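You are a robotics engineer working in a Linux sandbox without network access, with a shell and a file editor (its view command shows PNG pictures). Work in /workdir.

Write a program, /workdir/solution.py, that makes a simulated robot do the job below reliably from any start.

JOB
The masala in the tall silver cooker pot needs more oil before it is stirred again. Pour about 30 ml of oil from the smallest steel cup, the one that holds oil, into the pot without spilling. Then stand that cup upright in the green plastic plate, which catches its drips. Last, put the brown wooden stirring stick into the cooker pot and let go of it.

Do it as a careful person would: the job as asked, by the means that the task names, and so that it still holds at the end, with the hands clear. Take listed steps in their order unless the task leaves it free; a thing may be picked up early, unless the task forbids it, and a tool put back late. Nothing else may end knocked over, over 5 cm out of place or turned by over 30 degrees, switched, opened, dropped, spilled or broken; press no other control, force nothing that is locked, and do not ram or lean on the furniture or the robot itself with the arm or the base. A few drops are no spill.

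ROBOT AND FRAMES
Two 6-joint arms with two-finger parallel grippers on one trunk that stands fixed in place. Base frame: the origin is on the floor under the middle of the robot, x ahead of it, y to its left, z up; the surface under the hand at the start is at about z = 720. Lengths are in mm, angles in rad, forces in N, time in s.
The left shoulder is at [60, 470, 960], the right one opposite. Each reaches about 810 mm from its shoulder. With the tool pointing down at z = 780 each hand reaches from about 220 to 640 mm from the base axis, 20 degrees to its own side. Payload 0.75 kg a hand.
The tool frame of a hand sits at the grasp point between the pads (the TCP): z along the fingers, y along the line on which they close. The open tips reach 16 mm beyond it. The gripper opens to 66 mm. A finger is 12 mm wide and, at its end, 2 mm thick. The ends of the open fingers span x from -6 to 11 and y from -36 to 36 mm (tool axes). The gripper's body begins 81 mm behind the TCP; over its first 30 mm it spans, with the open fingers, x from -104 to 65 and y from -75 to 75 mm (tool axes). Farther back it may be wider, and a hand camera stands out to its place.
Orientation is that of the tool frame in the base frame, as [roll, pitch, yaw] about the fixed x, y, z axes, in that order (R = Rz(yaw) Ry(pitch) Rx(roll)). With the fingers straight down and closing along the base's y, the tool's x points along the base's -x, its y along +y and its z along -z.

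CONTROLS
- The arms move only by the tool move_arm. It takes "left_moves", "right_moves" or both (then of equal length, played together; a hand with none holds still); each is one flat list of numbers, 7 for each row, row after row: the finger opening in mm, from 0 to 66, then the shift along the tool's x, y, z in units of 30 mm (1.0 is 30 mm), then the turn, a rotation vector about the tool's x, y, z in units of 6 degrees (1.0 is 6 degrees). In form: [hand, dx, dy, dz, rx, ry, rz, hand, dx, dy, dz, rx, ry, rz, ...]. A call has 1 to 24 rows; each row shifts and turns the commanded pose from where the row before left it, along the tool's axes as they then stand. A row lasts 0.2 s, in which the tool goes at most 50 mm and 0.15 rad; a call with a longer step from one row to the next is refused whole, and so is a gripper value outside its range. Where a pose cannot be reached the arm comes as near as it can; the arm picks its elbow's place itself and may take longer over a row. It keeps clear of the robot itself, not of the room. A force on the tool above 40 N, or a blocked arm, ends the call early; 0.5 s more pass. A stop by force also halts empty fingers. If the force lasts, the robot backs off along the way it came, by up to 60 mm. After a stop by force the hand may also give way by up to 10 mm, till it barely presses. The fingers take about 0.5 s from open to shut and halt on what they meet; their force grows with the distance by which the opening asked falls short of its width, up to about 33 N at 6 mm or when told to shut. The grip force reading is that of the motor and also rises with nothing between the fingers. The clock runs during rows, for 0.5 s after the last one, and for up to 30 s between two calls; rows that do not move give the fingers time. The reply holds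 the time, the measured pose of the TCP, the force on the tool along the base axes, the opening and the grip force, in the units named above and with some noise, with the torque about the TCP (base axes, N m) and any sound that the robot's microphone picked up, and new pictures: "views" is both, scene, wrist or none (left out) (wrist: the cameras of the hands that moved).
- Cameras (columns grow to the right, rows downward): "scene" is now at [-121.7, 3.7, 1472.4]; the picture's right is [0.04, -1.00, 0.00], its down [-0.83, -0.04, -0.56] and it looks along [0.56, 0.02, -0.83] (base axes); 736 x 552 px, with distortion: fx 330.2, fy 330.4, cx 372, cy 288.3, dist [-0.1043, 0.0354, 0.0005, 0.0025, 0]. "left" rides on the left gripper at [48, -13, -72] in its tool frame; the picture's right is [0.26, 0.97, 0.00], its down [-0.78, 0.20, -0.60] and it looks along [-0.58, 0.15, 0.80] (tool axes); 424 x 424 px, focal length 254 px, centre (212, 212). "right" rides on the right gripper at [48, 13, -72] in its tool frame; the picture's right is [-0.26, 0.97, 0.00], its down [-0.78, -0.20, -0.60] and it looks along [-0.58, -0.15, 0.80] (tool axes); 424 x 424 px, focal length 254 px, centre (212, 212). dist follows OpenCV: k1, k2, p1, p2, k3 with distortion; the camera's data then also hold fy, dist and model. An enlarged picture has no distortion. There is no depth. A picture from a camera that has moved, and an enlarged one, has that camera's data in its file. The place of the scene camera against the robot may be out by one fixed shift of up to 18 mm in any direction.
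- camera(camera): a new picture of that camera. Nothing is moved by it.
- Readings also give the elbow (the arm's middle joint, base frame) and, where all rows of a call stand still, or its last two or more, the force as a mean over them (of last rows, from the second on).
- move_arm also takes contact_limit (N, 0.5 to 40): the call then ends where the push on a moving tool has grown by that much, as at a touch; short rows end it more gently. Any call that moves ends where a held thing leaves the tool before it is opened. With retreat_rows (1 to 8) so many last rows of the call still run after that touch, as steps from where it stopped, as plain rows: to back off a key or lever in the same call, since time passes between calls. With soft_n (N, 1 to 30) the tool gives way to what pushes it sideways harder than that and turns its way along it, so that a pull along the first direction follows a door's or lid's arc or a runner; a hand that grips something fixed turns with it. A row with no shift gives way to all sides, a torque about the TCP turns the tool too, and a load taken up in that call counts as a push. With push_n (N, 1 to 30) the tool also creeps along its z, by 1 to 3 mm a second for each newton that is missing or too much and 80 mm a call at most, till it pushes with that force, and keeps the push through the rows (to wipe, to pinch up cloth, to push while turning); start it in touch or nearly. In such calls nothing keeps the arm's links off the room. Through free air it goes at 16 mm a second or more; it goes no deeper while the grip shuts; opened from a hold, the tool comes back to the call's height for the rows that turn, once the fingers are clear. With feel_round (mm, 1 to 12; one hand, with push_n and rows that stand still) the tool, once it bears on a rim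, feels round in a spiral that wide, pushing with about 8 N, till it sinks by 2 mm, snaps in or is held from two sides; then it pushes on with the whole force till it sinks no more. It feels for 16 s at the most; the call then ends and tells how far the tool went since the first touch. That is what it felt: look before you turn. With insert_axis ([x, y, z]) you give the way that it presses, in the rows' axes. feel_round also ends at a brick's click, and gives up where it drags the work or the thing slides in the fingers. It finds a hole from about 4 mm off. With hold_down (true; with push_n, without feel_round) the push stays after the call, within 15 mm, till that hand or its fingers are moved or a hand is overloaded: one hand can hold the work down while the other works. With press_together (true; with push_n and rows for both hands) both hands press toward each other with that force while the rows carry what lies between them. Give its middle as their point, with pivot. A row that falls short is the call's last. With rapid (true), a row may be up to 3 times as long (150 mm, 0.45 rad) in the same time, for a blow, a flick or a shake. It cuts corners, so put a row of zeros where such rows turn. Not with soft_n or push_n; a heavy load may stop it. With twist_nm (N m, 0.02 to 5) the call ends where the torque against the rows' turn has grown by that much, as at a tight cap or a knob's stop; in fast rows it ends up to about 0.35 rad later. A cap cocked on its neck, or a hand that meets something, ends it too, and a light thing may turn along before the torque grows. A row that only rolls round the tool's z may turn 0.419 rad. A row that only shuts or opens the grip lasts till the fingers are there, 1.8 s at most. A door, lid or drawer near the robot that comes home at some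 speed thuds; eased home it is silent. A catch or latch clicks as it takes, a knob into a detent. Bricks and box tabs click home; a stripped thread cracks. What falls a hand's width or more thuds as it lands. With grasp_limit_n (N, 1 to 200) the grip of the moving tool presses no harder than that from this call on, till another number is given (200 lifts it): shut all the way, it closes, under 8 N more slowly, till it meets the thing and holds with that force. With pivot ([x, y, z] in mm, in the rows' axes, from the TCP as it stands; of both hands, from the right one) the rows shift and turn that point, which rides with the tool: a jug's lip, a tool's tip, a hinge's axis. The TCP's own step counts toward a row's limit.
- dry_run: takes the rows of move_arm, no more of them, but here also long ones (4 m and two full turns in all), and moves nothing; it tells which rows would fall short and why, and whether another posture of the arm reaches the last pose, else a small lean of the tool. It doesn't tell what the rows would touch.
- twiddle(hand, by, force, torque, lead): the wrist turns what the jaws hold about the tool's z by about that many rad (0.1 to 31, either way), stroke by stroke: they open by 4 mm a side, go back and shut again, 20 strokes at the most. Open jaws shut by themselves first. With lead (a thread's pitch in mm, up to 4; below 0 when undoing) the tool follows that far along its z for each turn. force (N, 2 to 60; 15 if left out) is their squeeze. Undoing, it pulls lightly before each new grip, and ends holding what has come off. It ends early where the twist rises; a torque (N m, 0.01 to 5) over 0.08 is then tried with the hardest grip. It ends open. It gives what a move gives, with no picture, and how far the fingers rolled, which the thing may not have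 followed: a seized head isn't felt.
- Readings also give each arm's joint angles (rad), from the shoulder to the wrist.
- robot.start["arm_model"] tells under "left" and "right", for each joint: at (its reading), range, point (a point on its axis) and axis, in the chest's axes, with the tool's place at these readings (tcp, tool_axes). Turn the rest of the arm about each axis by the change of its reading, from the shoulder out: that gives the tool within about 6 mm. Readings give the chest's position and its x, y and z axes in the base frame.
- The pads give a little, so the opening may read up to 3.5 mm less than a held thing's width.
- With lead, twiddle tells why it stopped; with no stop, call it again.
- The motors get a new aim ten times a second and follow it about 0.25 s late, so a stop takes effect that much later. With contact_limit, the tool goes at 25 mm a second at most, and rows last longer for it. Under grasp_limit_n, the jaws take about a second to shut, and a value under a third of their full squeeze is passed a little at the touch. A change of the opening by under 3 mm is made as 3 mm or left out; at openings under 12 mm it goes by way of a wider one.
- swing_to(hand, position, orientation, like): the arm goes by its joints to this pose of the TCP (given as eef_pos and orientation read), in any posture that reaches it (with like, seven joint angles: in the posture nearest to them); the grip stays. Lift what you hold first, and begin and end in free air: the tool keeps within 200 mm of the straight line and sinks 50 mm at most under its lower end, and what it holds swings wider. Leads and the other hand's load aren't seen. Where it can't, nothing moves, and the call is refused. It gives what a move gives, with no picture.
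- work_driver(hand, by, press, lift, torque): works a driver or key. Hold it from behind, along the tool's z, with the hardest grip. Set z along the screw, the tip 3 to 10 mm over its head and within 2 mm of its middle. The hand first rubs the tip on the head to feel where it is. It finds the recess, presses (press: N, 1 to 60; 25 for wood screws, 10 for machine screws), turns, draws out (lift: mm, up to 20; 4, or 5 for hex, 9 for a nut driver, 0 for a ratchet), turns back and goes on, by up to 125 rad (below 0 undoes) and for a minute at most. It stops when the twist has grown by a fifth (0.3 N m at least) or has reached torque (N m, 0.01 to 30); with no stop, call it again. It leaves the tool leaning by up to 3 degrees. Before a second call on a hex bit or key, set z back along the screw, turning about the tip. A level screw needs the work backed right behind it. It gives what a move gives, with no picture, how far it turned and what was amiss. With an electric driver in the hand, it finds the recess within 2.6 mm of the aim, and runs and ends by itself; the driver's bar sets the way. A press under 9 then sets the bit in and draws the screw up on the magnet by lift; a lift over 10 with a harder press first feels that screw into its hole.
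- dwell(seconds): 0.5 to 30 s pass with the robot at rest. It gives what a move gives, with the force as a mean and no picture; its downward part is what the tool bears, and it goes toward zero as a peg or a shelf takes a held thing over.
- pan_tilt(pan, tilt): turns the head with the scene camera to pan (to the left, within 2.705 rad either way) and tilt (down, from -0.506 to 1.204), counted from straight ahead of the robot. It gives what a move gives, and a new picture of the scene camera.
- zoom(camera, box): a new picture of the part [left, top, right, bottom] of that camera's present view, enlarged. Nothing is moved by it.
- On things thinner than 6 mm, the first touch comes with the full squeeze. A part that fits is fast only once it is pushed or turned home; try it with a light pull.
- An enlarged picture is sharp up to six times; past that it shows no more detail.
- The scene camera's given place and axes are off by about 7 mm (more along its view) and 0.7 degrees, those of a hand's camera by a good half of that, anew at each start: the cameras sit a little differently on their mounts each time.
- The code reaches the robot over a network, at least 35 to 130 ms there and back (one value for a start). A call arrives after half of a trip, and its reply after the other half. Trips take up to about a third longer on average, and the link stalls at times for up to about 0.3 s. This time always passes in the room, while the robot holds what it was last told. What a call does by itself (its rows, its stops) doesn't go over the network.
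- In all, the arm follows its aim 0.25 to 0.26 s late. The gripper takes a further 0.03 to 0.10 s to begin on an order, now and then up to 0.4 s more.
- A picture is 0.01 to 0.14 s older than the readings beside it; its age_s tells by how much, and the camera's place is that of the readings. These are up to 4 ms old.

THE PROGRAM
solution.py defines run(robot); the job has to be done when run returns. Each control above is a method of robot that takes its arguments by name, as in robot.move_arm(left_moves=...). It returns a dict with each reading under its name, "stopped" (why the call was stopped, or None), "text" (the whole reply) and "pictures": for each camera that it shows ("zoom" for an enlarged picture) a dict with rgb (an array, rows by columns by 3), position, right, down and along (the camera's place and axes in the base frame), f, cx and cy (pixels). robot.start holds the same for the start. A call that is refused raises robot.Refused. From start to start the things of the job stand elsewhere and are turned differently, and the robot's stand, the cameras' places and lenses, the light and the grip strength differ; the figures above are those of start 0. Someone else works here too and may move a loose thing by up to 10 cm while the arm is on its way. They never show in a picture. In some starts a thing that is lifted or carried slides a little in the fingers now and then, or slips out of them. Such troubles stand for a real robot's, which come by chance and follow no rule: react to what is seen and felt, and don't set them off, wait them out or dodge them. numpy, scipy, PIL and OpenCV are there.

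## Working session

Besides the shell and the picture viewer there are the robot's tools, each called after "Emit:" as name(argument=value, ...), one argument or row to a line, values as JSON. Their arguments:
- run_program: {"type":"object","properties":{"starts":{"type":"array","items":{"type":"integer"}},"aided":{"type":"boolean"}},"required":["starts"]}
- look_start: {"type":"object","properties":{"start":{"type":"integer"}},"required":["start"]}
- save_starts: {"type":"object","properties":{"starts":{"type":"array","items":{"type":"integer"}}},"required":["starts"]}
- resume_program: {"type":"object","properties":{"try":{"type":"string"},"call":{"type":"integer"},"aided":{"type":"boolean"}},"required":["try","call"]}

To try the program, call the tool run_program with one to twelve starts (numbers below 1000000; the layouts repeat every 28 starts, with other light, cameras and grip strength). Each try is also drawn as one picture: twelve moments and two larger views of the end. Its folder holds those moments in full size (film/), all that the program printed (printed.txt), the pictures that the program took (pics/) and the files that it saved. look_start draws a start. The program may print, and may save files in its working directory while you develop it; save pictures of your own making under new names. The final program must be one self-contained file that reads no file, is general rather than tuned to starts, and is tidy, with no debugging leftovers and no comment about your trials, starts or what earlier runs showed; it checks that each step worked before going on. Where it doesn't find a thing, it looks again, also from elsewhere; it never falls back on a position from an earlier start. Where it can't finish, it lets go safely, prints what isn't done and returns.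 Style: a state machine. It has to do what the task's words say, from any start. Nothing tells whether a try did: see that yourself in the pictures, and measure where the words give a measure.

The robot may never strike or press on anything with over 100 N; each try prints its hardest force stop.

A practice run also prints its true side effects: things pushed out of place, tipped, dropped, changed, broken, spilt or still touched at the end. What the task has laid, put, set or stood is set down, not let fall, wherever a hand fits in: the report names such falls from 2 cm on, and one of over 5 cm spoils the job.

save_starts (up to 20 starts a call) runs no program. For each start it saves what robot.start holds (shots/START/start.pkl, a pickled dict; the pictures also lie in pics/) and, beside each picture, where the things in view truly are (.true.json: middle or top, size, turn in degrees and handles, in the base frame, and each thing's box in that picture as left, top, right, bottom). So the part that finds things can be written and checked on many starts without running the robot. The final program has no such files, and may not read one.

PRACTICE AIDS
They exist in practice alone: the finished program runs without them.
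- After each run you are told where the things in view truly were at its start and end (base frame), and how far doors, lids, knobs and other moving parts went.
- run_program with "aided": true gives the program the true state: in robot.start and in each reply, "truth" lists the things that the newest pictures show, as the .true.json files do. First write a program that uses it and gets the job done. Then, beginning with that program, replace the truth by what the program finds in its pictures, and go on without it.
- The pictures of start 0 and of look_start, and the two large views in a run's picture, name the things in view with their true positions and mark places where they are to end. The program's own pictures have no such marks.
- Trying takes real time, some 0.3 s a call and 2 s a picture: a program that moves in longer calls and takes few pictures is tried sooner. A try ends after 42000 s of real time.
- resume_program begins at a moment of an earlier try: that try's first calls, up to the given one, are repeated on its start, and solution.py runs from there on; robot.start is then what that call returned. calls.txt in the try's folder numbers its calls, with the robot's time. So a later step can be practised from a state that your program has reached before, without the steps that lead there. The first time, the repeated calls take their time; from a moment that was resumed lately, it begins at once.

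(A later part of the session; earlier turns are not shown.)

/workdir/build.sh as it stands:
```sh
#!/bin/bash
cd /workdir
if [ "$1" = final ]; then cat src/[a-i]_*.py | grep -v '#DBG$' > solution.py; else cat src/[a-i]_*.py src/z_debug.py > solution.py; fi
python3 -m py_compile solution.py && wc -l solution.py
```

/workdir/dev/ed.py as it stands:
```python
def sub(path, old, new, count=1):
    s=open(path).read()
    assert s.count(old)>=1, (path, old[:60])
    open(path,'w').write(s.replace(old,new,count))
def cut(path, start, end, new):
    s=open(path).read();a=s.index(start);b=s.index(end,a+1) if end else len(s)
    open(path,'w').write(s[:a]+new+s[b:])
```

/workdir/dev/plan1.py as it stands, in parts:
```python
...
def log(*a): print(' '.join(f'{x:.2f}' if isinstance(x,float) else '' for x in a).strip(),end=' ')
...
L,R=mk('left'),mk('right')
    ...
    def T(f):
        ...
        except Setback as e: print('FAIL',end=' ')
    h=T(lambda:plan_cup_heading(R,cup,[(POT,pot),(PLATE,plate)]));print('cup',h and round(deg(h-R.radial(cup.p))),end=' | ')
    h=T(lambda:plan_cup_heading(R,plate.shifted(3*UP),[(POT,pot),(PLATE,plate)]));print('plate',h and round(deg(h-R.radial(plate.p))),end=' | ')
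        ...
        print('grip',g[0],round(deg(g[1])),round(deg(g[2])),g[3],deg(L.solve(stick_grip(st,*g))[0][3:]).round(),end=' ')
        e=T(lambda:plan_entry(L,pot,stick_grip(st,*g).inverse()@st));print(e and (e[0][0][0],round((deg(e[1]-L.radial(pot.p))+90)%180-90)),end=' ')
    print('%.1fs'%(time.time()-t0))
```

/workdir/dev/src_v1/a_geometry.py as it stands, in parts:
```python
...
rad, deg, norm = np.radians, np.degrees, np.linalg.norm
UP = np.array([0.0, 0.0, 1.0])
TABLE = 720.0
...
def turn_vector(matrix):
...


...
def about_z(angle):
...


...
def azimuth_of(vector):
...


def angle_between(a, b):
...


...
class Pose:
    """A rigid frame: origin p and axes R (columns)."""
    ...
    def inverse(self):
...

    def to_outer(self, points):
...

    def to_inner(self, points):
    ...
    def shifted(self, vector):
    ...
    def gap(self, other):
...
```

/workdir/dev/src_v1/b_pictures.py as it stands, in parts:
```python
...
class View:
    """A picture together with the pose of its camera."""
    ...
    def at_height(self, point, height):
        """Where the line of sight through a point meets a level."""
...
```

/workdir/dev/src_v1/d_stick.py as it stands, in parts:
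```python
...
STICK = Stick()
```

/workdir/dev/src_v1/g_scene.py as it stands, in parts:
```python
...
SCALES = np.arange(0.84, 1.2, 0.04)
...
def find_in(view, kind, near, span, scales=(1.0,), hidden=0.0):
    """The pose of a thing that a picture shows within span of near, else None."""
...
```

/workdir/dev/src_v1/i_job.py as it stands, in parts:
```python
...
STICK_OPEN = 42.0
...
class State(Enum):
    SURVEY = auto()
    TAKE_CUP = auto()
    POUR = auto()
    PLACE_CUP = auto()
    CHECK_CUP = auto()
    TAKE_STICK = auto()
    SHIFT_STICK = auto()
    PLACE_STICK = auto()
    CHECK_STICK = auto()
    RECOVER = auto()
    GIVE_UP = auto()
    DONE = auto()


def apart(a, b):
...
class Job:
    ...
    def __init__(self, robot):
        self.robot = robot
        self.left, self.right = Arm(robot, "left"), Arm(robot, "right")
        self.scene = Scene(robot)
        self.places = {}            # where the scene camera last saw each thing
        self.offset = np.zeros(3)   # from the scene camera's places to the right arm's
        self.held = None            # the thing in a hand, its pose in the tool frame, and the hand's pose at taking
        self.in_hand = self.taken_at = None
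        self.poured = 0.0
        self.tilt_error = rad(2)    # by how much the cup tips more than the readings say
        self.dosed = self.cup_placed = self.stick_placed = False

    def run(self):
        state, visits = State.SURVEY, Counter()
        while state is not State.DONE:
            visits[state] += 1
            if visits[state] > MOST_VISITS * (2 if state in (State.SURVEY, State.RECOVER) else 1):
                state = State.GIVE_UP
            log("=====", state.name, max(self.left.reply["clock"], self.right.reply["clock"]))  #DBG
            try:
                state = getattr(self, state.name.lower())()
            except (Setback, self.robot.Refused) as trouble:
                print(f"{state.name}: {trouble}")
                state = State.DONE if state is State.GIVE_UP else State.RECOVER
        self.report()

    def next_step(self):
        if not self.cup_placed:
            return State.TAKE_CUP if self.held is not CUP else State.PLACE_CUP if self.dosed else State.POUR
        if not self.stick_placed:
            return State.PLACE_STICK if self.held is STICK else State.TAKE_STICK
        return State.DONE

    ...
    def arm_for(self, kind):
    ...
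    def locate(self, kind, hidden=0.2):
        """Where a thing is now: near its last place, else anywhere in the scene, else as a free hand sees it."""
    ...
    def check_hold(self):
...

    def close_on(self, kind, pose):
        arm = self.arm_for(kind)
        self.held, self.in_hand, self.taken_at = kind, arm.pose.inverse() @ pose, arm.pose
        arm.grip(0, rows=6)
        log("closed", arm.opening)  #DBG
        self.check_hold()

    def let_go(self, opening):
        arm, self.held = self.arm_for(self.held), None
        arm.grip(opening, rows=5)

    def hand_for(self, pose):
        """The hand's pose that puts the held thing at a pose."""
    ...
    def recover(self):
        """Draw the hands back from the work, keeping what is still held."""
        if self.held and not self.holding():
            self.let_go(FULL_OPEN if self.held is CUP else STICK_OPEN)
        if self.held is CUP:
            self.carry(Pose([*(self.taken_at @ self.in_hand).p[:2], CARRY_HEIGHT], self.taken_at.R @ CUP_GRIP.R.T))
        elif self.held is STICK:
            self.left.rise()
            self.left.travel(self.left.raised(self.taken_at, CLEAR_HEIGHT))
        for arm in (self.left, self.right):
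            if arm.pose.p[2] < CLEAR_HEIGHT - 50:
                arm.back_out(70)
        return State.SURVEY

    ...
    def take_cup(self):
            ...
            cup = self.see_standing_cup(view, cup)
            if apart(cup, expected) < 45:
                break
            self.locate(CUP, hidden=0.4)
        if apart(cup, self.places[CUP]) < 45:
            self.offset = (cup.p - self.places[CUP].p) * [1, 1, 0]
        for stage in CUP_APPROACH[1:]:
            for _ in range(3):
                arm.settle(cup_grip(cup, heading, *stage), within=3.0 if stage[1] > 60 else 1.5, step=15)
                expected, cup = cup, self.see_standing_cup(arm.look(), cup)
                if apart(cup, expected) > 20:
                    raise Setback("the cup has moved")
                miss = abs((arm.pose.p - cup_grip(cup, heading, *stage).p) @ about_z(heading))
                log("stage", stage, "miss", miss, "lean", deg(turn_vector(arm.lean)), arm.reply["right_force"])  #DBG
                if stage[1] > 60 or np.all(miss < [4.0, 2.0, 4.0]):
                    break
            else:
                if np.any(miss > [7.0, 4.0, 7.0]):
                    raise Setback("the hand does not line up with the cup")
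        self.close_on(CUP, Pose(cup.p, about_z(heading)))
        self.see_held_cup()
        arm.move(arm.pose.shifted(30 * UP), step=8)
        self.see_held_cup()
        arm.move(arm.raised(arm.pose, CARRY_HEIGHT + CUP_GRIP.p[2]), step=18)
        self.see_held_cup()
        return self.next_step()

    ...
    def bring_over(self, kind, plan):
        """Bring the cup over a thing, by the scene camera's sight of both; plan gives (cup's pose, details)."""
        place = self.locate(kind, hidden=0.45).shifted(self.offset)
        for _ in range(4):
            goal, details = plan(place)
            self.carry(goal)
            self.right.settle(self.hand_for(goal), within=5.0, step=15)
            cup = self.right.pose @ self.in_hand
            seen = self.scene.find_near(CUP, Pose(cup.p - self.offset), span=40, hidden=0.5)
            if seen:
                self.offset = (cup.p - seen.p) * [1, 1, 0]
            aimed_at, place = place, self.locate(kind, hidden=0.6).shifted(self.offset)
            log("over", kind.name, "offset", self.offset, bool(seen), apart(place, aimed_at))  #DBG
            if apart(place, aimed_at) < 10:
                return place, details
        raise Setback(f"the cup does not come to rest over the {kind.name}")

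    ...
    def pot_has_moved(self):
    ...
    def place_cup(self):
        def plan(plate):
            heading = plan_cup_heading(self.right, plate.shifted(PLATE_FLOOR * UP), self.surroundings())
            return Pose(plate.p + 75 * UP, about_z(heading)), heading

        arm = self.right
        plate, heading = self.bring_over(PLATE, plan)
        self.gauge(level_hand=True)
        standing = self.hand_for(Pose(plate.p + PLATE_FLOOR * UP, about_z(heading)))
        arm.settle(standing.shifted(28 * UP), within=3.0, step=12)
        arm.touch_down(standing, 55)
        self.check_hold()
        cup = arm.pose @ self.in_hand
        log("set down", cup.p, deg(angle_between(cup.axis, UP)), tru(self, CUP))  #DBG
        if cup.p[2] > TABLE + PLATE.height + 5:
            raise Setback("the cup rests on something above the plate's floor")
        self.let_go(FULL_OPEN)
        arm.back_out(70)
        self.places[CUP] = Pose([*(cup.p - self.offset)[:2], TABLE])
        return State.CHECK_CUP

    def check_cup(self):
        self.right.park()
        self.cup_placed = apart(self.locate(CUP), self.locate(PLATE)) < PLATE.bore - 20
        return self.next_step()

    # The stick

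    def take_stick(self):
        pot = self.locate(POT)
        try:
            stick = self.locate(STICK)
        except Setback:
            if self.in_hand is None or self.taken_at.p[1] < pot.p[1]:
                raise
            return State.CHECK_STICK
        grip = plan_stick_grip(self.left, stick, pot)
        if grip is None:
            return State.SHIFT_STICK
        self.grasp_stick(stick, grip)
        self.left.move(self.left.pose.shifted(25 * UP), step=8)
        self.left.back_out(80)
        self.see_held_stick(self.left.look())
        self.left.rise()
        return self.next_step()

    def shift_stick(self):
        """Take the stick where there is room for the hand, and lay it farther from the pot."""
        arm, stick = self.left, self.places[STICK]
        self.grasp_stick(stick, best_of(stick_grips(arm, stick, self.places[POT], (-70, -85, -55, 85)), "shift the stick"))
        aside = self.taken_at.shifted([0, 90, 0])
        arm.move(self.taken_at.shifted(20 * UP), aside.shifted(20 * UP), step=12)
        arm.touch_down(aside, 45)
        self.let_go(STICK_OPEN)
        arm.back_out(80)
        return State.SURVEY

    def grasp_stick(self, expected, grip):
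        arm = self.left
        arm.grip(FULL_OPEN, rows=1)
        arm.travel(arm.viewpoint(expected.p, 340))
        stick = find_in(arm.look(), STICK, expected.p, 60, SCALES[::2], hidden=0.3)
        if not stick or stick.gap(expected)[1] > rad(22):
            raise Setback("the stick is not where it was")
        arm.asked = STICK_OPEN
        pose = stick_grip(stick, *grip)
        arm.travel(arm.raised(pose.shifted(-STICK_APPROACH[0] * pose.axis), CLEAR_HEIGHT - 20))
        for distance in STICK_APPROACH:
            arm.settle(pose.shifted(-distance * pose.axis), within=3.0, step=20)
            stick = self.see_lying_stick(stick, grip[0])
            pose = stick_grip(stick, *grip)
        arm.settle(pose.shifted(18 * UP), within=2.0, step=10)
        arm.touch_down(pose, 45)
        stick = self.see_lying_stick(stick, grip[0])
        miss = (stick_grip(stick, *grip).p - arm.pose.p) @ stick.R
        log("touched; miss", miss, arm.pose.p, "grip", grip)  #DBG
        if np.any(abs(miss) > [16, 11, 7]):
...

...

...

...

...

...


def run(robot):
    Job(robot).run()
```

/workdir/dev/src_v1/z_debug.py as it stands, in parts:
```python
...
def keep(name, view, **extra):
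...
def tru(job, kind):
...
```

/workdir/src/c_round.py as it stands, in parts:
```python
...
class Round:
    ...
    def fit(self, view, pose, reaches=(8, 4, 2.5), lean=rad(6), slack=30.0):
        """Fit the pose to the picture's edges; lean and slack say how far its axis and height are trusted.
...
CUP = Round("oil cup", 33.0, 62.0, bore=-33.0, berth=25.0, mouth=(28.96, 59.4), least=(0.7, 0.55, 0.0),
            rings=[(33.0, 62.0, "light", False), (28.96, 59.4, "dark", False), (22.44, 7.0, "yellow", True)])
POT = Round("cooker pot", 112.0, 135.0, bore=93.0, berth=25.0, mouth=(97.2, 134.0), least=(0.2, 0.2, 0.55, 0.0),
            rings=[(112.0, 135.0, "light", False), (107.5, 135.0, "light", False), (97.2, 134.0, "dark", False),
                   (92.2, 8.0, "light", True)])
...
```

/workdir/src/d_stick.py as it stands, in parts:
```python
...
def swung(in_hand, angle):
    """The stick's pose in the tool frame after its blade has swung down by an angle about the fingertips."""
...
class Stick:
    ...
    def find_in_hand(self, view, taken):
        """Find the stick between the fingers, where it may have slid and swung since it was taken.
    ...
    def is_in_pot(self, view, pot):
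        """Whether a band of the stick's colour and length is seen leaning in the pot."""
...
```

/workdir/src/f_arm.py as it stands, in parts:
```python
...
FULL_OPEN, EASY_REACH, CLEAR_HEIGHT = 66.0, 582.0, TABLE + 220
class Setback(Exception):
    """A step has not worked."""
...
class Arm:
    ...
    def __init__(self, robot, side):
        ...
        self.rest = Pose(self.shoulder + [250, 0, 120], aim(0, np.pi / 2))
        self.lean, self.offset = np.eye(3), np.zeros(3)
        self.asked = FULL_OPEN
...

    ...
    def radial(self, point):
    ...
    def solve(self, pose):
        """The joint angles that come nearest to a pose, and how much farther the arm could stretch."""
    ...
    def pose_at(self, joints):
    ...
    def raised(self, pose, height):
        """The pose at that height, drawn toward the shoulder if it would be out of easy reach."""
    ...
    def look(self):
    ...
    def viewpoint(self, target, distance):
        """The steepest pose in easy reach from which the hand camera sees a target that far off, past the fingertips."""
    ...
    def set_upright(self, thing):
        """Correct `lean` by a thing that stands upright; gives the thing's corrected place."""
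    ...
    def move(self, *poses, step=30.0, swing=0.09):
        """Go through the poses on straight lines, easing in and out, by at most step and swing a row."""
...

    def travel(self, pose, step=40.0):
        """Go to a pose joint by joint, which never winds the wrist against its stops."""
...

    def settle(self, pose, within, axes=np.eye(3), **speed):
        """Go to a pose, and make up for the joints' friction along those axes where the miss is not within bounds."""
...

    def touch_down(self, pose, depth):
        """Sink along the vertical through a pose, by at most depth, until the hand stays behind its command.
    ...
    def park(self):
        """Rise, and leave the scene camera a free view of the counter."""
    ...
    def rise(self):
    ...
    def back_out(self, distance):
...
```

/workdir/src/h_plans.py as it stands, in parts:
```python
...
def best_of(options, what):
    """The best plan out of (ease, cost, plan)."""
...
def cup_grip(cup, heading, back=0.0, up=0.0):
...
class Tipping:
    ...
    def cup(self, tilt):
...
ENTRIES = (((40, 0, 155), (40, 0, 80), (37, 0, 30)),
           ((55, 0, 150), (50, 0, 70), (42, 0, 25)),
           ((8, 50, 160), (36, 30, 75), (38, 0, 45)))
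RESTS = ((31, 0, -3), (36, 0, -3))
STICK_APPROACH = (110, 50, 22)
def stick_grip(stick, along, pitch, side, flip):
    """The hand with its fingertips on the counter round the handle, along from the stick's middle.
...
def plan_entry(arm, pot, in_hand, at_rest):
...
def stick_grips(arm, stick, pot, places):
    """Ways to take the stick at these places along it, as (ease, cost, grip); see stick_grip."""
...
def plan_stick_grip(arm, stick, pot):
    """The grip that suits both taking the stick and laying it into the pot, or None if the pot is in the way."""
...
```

```bash
cd /workdir && python3 - <<'E'
exec(open('dev/ed.py').read())
p='src/f_arm.py'
cut(p,'    def travel','    def settle','''    def travel(self, pose, step=40.0, load=None):
        """Go to a pose joint by joint, which never winds the wrist against its stops.

        load holds points of a held thing in tool axes; the hand rises as needed to keep them above what stands about.
        """
        poses = [self.pose_at(joints) for joints in np.linspace(self.solve(self.pose)[0], self.solve(pose)[0], 25)[1:]]
        if load is not None:
            lifts = [CLEAR_HEIGHT - 35 - pose.to_outer(load)[:, 2].min() for pose in poses]
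            poses = [self.raised(pose, pose.p[2] + lift) if lift > 0 else pose for pose, lift in zip(poses, lifts)]
        self.move(*poses, step=step, swing=0.12)

''')
p='src/i_job.py'
sub(p,'''    TAKE_STICK = auto()
    SHIFT_STICK = auto()
    PLACE_STICK = auto()
    CHECK_STICK = auto()
''','''    LOOK_IN_POT = auto()
    TAKE_STICK = auto()
    SHIFT_STICK = auto()
    PLACE_STICK = auto()
''')
cut(p,'        self.places = {} ','    def run(self)','''        self.places = {}            # where the scene camera last saw each thing
        self.held = None            # the thing in a hand
        self.in_hand = None         # its pose in the tool frame
        self.first_hold = None      # that pose when it was taken
        self.taken_at = None        # the hand's pose when it was taken
        self.poured = 0.0
        self.tilt_error = rad(0.5)  # by how much the cup tips more than the readings say
        self.dosed = self.cup_placed = self.pot_sighted = self.stick_lifted = self.stick_placed = False

''')
sub(p,'''            return State.PLACE_STICK if self.held is STICK else State.TAKE_STICK
''','''            return State.PLACE_STICK if self.held else State.TAKE_STICK if self.pot_sighted else State.LOOK_IN_POT
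''')
s=open(p).read().replace('self.offset','self.right.offset');open(p,'w').write(s)
cut(p,'    def close_on','    def let_go','''    def close_on(self, kind, in_hand):
        arm = self.arm_for(kind)
        self.held, self.in_hand, self.first_hold, self.taken_at = kind, in_hand, in_hand, arm.pose
        arm.grip(0, rows=6)
        log("closed", arm.opening)  #DBG
        self.check_hold()

''')
sub(p,"self.close_on(CUP, Pose(cup.p, about_z(heading)))","self.close_on(CUP, arm.pose.inverse() @ Pose(cup.p, about_z(heading)))")
sub(p,'''            self.left.rise()
            self.left.travel(self.left.raised(self.taken_at, CLEAR_HEIGHT))
''','''            self.left.rise()
            self.carry_stick(self.left.raised(self.taken_at, CLEAR_HEIGHT))
''')
sub(p,'''arm.settle(cup_grip(cup, heading, *stage), within=3.0 if stage[1] > 60 else 1.5, step=15)''',
'''arm.settle(cup_grip(cup, heading, *stage), (4.0, 2.0, 4.0), about_z(heading), step=15)''')
sub(p,"np.all(miss < [4.0, 2.0, 4.0])","np.all(miss < [5.5, 3.0, 5.5])")
sub(p,"np.any(miss > [7.0, 4.0, 7.0])","np.any(miss > [8.0, 5.0, 8.0])")
sub(p,"arm.settle(standing.shifted(28 * UP), within=3.0, step=12)","arm.settle(standing.shifted(25 * UP), (3.0, 3.0, 8.0), step=12)")
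s=open(p).read().replace('within=5.0, step=15','within=6.0, step=15');open(p,'w').write(s)
cut(p,'    # The stick\n','def run(robot)','''    # The stick

    def look_in_pot(self):
        """Sight the pot with the camera of the empty left hand, and see whether the stick has got into it."""
        arm, expected = self.left, self.locate(POT, hidden=0.5)
        arm.grip(FULL_OPEN, rows=1)
        arm.rise()
        arm.travel(arm.viewpoint(expected.p + (POT.height - 20) * UP, 310), step=30)
        view = arm.look()
        pot = find_in(view, POT, expected.p, 60, SCALES, hidden=0.4)
        if not pot:
            raise Setback("the pot is not under the hand")
        pot, shares = POT.fit(view, pot, reaches=(10, 5, 2.5))
        pot = arm.set_upright(pot)
        log("pot", pot.p, shares, "lean", deg(turn_vector(arm.lean)), tru(self, POT))  #DBG
        view.pose, arm.offset = arm.pose @ arm.mount, pot.p - expected.p
        keep("pot%06.1f" % arm.reply["clock"], view, pot=pot.p)  #DBG
        self.stick_placed = STICK.is_in_pot(view, pot) and self.stick_lifted
        arm.park()
        self.pot_sighted = not self.pot_has_moved()
        return self.next_step()

    def take_stick(self):
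        arm, pot, stick = self.left, self.locate(POT), self.locate(STICK)
        if apart(Pose(self.scene.wide.at_height(stick.p, TABLE + POT.height)), pot) < POT.bore:
            self.pot_sighted = False
            raise Setback("the stick is seen through the pot's mouth")
        grip = plan_stick_grip(arm, stick, pot)
        if grip is None:
            return State.SHIFT_STICK
        self.grasp_stick(stick, grip)
        self.stick_lifted, self.pot_sighted = True, False
        arm.move(arm.pose.shifted(35 * UP), step=8)
        arm.back_out(80)
        arm.rise()
        return self.next_step()

    def shift_stick(self):
        """Take the stick where there is room for the hand, and lay it farther from the pot."""
        arm, stick = self.left, self.places[STICK]
        self.grasp_stick(stick, best_of(stick_grips(arm, stick, self.places[POT], (-70, -85, -55, 85)), "shift the stick"))
        aside = self.taken_at.shifted([0, 90, 0])
        for pose in (self.taken_at, aside):
            arm.settle(pose.shifted(22 * UP), 6.0, step=12)
        arm.touch_down(aside, 50)
        self.let_go(STICK_OPEN)
        arm.back_out(80)
        return State.SURVEY

    def grasp_stick(self, expected, grip):
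        arm = self.left
        arm.grip(FULL_OPEN, rows=1)
        arm.travel(arm.viewpoint(expected.p, 340))
        stick = find_in(arm.look(), STICK, expected.p, 60, SCALES[::2], hidden=0.3)
        if not stick or stick.gap(expected)[1] > rad(22):
            raise Setback("the stick is not where it was")
        arm.asked = STICK_OPEN
        pose = stick_grip(stick, *grip)
        arm.travel(arm.raised(pose.shifted(-STICK_APPROACH[0] * pose.axis), CLEAR_HEIGHT - 20))
        for distance in STICK_APPROACH:
            arm.settle(pose.shifted(-distance * pose.axis), 5.0, step=20)
            stick = self.see_lying_stick(stick, grip[0])
            pose = stick_grip(stick, *grip)
        arm.settle(pose.shifted(12 * UP), (3.0, 3.0, 8.0), stick.R, step=10)
        arm.touch_down(pose, 45)
        stick = self.see_lying_stick(stick, grip[0])
        miss = (stick_grip(stick, *grip).p - arm.pose.p) @ stick.R
        log("touched; miss", miss, arm.pose.p, "grip", grip[0], deg(grip[1]), deg(grip[2]), grip[3])  #DBG
        if np.any(abs(miss) > [14, 11, 7]):
            raise Setback("the fingers are not round the stick's handle")
        self.close_on(STICK, stick_grip(stick, *grip).inverse() @ stick @ Pose([miss[0], 0, 0]))
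        if not self.see_held_stick():
            self.let_go(STICK_OPEN)
            raise Setback("the stick is not seen between the fingers")
        self.first_hold = swung(self.first_hold, self.swing())

    def see_lying_stick(self, guess, along):
        """The stick's flat pose, fitted so that it is right at the place where it is to be taken."""
        view = self.left.look()
        guesses = [guess @ Pose([lengthwise, aside, 0]) for lengthwise, aside in product((0, -14, 14), (0, -14, 14))]
        stick, share = max((STICK.fit(view, pose, STICK.LOOSE, (24, 12, 6, 2.5), along) for pose in guesses),
                           key=lambda fit: fit[1])
        place, R = stick.to_outer([along, 0, 0]), about_z(azimuth_of(stick.R[:, 0]))
        log("lying stick", place, deg(azimuth_of(stick.R[:, 0])), "pitch", deg(np.arcsin(stick.R[2, 0])), share, tru(self, STICK))  #DBG
        keep("lying%06.1f" % self.left.reply["clock"], view, sp=stick.p, sR=stick.R, hp=self.left.pose.p, hR=self.left.pose.R, opening=self.left.opening)  #DBG
        if share < 0.35 or norm(place - guess.to_outer([along, 0, 0])) > 40 or abs(place[2] - STICK.lying) > 28:
            raise Setback("the stick is not seen lying where it was")
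        return Pose(place - along * R[:, 0], R)

    def see_held_stick(self):
        """Check the hold, and follow the stick if it has slid or swung in the fingers; gives whether it is seen."""
        self.check_hold()
        view = View(self.left.look().picture, self.left.mount)
        stick, share = STICK.find_in_hand(view, self.first_hold)
        keep("held%06.1f" % self.left.reply["clock"], view, sp=stick.p, sR=stick.R, hp=self.left.pose.p, hR=self.left.pose.R, opening=self.left.opening)  #DBG
        if share > 0.55:
            self.in_hand = stick
        log("held stick", share, stick.to_inner(FINGERTIPS), "swing", deg(self.swing()), "world", (self.left.pose @ stick).p, deg(np.arcsin((self.left.pose @ stick).R[2, 0])), self.left.opening, tru(self, STICK))  #DBG
        return share > 0.55

    def swing(self):
        """How far the held stick's blade has swung down since it was taken."""
        return -turn_vector(self.first_hold.R.T @ self.in_hand.R)[1]

    def carry_stick(self, hand):
        self.see_held_stick()
        self.left.travel(hand, step=25, load=self.in_hand.to_outer(STICK.outline))
        self.see_held_stick()

    def place_stick(self):
        def at_rest():
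            return swung(self.in_hand, -max(self.swing(), 0))

        arm = self.left
        pot = self.locate(POT, hidden=0.5).shifted(arm.offset)
        self.see_held_stick()
        *entry, rest = plan_entry(arm, pot, self.in_hand, at_rest())
        self.carry_stick(self.hand_for(entry[0]))
        for pose in entry:
            if pose is not entry[-1] and self.pot_has_moved():
                raise Setback("the pot has moved")
            arm.settle(self.hand_for(pose), (4.0, 4.0, 6.0), step=15, swing=0.06)
            self.see_held_stick()
            seen, shares = POT.fit(arm.look(), pot, reaches=(20, 10, 5, 2.5), lean=rad(0.3), slack=1.0)  #DBG
            log("entry", pot.p, seen.p, deg(angle_between(seen.axis, UP)), shares, arm.reply["left_force"])  #DBG
        arm.settle(rest @ at_rest().inverse(), (5.0, 5.0, 4.0), step=10, swing=0.06)
        self.see_held_stick()  #DBG
        log("release", tru(self, STICK), tru(self, POT), arm.reply["left_force"])  #DBG
        self.check_hold()
        self.let_go(STICK_OPEN)
        arm.move(arm.pose.shifted(-40 * arm.pose.axis + 80 * UP), step=15)
        return self.next_step()


''')
s=open('dev/plan1.py').read()
s=s.replace("e=T(lambda:plan_entry(L,pot,stick_grip(st,*g).inverse()@st));print(e and (e[0][0][0],round((deg(e[1]-L.radial(pot.p))+90)%180-90)),end=' ')",
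"""ih=stick_grip(st,*g).inverse()@st
        for sw in (0,25):
            e=T(lambda:plan_entry(L,pot,swung(ih,rad(sw)),ih));print(e and (round(deg(np.arcsin(e[0].R[2,0]))),round(deg(np.arcsin(e[-1].R[2,0]))),round((deg(azimuth_of(e[0].R[:,0])-L.radial(pot.p))+90)%180-90)),end=' ')""")
s=s.replace("    h=T(lambda:plan_cup","    #h=T(lambda:plan_cup").replace("    tp=T(","    #tp=T(")
open('dev/plan2.py','w').write(s)
E
./build.sh && python3 dev/plan2.py
```

```text
1517 solution.py
(array([ 0.3,  0.2,  1.5,  0.7,  0.6, -1. ]), np.float64(124.01664714722847))
0 0.80  0.33 grip 68 -6 0 1 [  3.  58. -31.] 0.80  0.00 (40, 31, 0) 0.80  0.05 (55, 31, 0) 1.8s
1 0.92  0.15 grip 68 0 0 1 [   0.   21. -115.] 0.99  0.00 (40, 31, 0) 0.25  0.05 (55, 31, 0) 1.7s
2 0.99  0.15 grip 68 0 0 1 [ -0.  33. -56.] 0.99  0.00 (40, 31, 0) 0.14  0.05 (55, 31, 0) 1.7s
3 0.99  0.15 grip 68 0 0 1 [  0.  29. 117.] 0.99  0.00 (40, 31, 0) 0.98  0.00 (40, 31, 0) 1.7s
4 1.00  0.17 grip 68 6 0 1 [-11.  33. -92.] 1.00  0.00 (40, 31, 0) 1.00  0.05 (55, 31, 0) 1.7s
5 0.75  0.38 grip 68 0 0 1 [   0.   18. -161.] 0.99  0.15 (40, 31, -30) 0.99  0.15 (40, 31, -30) 1.7s
6 0.80  0.17 grip 68 -6 0 1 [  14.   20. -142.] 0.80  0.00 (40, 31, 0) 0.80  0.05 (55, 31, 0) 1.7s
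7 0.99  0.21 grip 68 0 0 1 [ -0.  52. -89.] 0.99  0.00 (40, 31, 0) 0.99  0.05 (55, 31, 0) 1.7s
8 0.82  0.15 grip 68 0 0 1 [   0.   19. -111.] 0.99  0.00 (40, 31, 0) 0.99  0.05 (55, 31, 0) 1.7s
9 0.79  0.15 grip 68 0 0 1 [   0.   19. -132.] 0.99  0.07 (40, 31, -15) 0.99  0.00 (40, 31, 0) 1.7s
10 0.80  0.40 grip 68 -6 0 1 [  13.   21. -143.] 0.80  0.07 (40, 31, -15) 0.80  0.00 (40, 31, 0) 1.7s
11 0.58  0.48 grip 68 0 10 1 [-15.  28. 148.] 0.64  0.00 (40, 31, 0) 0.64  0.00 (40, 31, 0) 1.7s
12 0.80  0.17 grip 68 -6 0 1 [   4.   44. -153.] 0.80  0.00 (40, 31, 0) -0.72  0.05 FAIL None 1.7s
13 0.58  0.17 grip 68 -6 0 1 [  12.   19. -151.] 0.80  0.07 (40, 31, -15) 0.80  0.00 (40, 31, 0) 1.7s
14 0.80  0.17 grip 68 -6 0 1 [   6.   35. -151.] 0.80  0.00 (40, 31, 0) -0.33  0.05 FAIL None 1.7s
15 0.84  0.50 grip 68 6 10 1 [  2.  27. 116.] 0.84  0.00 (40, 31, 0) 0.84  0.05 (55, 31, 0) 1.7s
16 0.99  0.15 grip 68 0 0 1 [  0.  28. 109.] 0.99  0.00 (40, 31, 0) 0.14  0.05 (55, 31, 0) 1.7s
17 0.74  0.21 grip 68 18 0 1 [79. 18. 20.] 0.74  0.00 (40, 31, 0) 0.74  0.62 (8, 31, -75) 1.7s
18 1.00  0.17 grip 68 6 0 1 [ -13.   25. -105.] 1.00  0.00 (40, 31, 0) 1.00  0.05 (55, 31, 0) 1.7s
19 0.80  0.17 grip 68 -6 0 1 [  15.   21. -133.] 0.80  0.00 (40, 31, 0) -0.33  0.05 FAIL None 1.7s
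20 0.1s
21 0.95  0.20 grip 68 6 0 1 [ 5. 55. 39.] 0.95  0.00 (40, 31, 0) 1.00  0.05 (55, 31, 0) 1.7s
22 0.99  0.17 grip 68 6 0 1 [ -9.  41. -83.] 0.99  0.00 (40, 31, 0) 1.00  0.05 (55, 31, 0) 1.7s
23 0.80  0.30 grip 68 -6 0 1 [  3.  58. -26.] 0.80  0.00 (40, 31, 0) 0.80  0.05 (55, 31, 0) 1.7s
24 0.99  0.16 grip 68 0 0 1 [-0. 52. 51.] 0.99  0.00 (40, 31, 0) -0.75  0.05 FAIL None 1.7s
25 0.80  0.17 grip 68 -6 0 1 [-12.  29.  92.] 0.80  0.00 (40, 31, 0) -0.72  0.05 FAIL None 1.7s
26 0.99  0.15 grip 68 0 0 1 [-0. 48. 43.] 0.99  0.00 (40, 31, 0) 0.99  0.05 (55, 31, 0) 1.6s
27 0.80  0.17 grip 68 -6 0 1 [-7. 44. 65.] 0.80  0.00 (40, 31, 0) -0.33  0.05 FAIL None 1.7s
```

```bash
cd /workdir && python3 - <<'E'
exec(open('dev/ed.py').read())
sub('src/h_plans.py','''           ((55, 0, 150), (50, 0, 70), (42, 0, 25)),
           ((8, 50, 160), (36, 30, 75), (38, 0, 45)))''','''           ((55, -10, 150), (55, -18, 70), (52, -18, 10)),
           ((72, -25, 150), (72, -45, 70), (68, -40, 8)),
           ((8, 50, 160), (36, 30, 75), (38, 0, 45)))''')
sub('dev/plan2.py','for sw in (0,25)','for sw in (0,25,45)')
E
./build.sh && python3 dev/plan2.py | cut -c1-150
```

```text
1518 solution.py
(array([ 0.3,  0.2,  1.5,  0.7,  0.6, -1. ]), np.float64(124.01664714722847))
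0 0.80  0.33 grip 68 -6 0 1 [  3.  58. -31.] 0.80  0.00 (40, 31, 0) 0.80  0.05 (55, 31, 0) 0.80  0.10 (72, 31, 0) 2.4s
1 0.92  0.15 grip 68 0 0 1 [   0.   21. -115.] 0.99  0.00 (40, 31, 0) 0.99  0.05 (55, 31, 0) 0.99  0.10 (72, 31, 0) 2.3s
2 0.99  0.15 grip 68 0 0 1 [ -0.  33. -56.] 0.99  0.00 (40, 31, 0) 0.99  0.05 (55, 31, 0) 0.99  0.10 (72, 31, 0) 2.3s
3 0.99  0.15 grip 68 0 0 1 [  0.  29. 117.] 0.99  0.00 (40, 31, 0) 0.98  0.00 (40, 31, 0) 0.99  0.10 (72, 31, 0) 2.3s
4 1.00  0.17 grip 68 6 0 1 [-11.  33. -92.] 1.00  0.00 (40, 31, 0) 1.00  0.05 (55, 31, 0) 1.00  0.10 (72, 31, 0) 2.4s
5 0.75  0.38 grip 68 0 0 1 [   0.   18. -161.] 0.99  0.15 (40, 31, -30) 0.99  0.15 (40, 31, -30) 0.99  0.20 (55, 31, -30) 2.3s
6 0.80  0.17 grip 68 -6 0 1 [  14.   20. -142.] 0.80  0.00 (40, 31, 0) 0.80  0.05 (55, 31, 0) 0.80  0.10 (72, 31, 0) 2.4s
7 0.99  0.21 grip 68 0 0 1 [ -0.  52. -89.] 0.99  0.00 (40, 31, 0) 0.99  0.05 (55, 31, 0) 0.99  0.10 (72, 31, 0) 2.3s
8 0.82  0.15 grip 68 0 0 1 [   0.   19. -111.] 0.99  0.00 (40, 31, 0) 0.99  0.05 (55, 31, 0) 0.99  0.10 (72, 31, 0) 2.4s
9 0.79  0.15 grip 68 0 0 1 [   0.   19. -132.] 0.99  0.07 (40, 31, -15) 0.99  0.00 (40, 31, 0) 0.99  0.05 (55, 31, 0) 2.3s
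10 0.80  0.40 grip 68 -6 0 1 [  13.   21. -143.] 0.80  0.07 (40, 31, -15) 0.80  0.00 (40, 31, 0) 0.80  0.10 (72, 31, 0) 2.4s
11 0.58  0.48 grip 68 0 10 1 [-15.  28. 148.] 0.64  0.00 (40, 31, 0) 0.64  0.00 (40, 31, 0) 0.64  0.05 (55, 31, 0) 2.4s
12 0.80  0.17 grip 68 -6 0 1 [   4.   44. -153.] 0.80  0.00 (40, 31, 0) 0.57  0.05 (55, 31, 0) 0.80  0.10 (72, 31, 0) 2.3s
13 0.58  0.17 grip 68 -6 0 1 [  12.   19. -151.] 0.80  0.07 (40, 31, -15) 0.80  0.00 (40, 31, 0) 0.80  0.10 (72, 31, 0) 2.3s
14 0.80  0.17 grip 68 -6 0 1 [   6.   35. -151.] 0.80  0.00 (40, 31, 0) 0.80  0.05 (55, 31, 0) 0.80  0.10 (72, 31, 0) 2.3s
15 0.84  0.50 grip 68 6 10 1 [  2.  27. 116.] 0.84  0.00 (40, 31, 0) 0.84  0.05 (55, 31, 0) 0.84  0.10 (72, 31, 0) 2.4s
16 0.99  0.15 grip 68 0 0 1 [  0.  28. 109.] 0.99  0.00 (40, 31, 0) 0.99  0.05 (55, 31, 0) 0.99  0.10 (72, 31, 0) 2.5s
17 0.74  0.21 grip 68 18 0 1 [79. 18. 20.] 0.74  0.00 (40, 31, 0) 0.74  0.10 (72, 31, 0) 0.20  0.10 (72, 31, 0) 2.4s
18 1.00  0.17 grip 68 6 0 1 [ -13.   25. -105.] 1.00  0.00 (40, 31, 0) 1.00  0.05 (55, 31, 0) 1.00  0.10 (72, 31, 0) 2.4s
19 0.80  0.17 grip 68 -6 0 1 [  15.   21. -133.] 0.80  0.00 (40, 31, 0) 0.80  0.05 (55, 31, 0) 0.80  0.10 (72, 31, 0) 2.5s
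20 0.1s
21 0.95  0.20 grip 68 6 0 1 [ 5. 55. 39.] 0.95  0.00 (40, 31, 0) 1.00  0.05 (55, 31, 0) 1.00  0.05 (55, 31, 0) 2.4s
22 0.99  0.17 grip 68 6 0 1 [ -9.  41. -83.] 0.99  0.00 (40, 31, 0) 1.00  0.05 (55, 31, 0) 1.00  0.05 (55, 31, 0) 2.4s
23 0.80  0.30 grip 68 -6 0 1 [  3.  58. -26.] 0.80  0.00 (40, 31, 0) 0.80  0.05 (55, 31, 0) 0.80  0.10 (72, 31, 0) 2.4s
24 0.99  0.16 grip 68 0 0 1 [-0. 52. 51.] 0.99  0.00 (40, 31, 0) 0.99  0.17 (72, 31, 15) 0.93  0.10 (72, 31, 0) 2.4s
25 0.80  0.17 grip 68 -6 0 1 [-12.  29.  92.] 0.80  0.00 (40, 31, 0) 0.57  0.05 (55, 31, 0) 0.80  0.10 (72, 31, 0) 2.4s
26 0.99  0.15 grip 68 0 0 1 [-0. 48. 43.] 0.99  0.00 (40, 31, 0) 0.99  0.05 (55, 31, 0) 0.99  0.10 (72, 31, 0) 2.3s
27 0.80  0.17 grip 68 -6 0 1 [-7. 44. 65.] 0.80  0.00 (40, 31, 0) 0.80  0.05 (55, 31, 0) 0.80  0.10 (72, 31, 0) 2.3s
```

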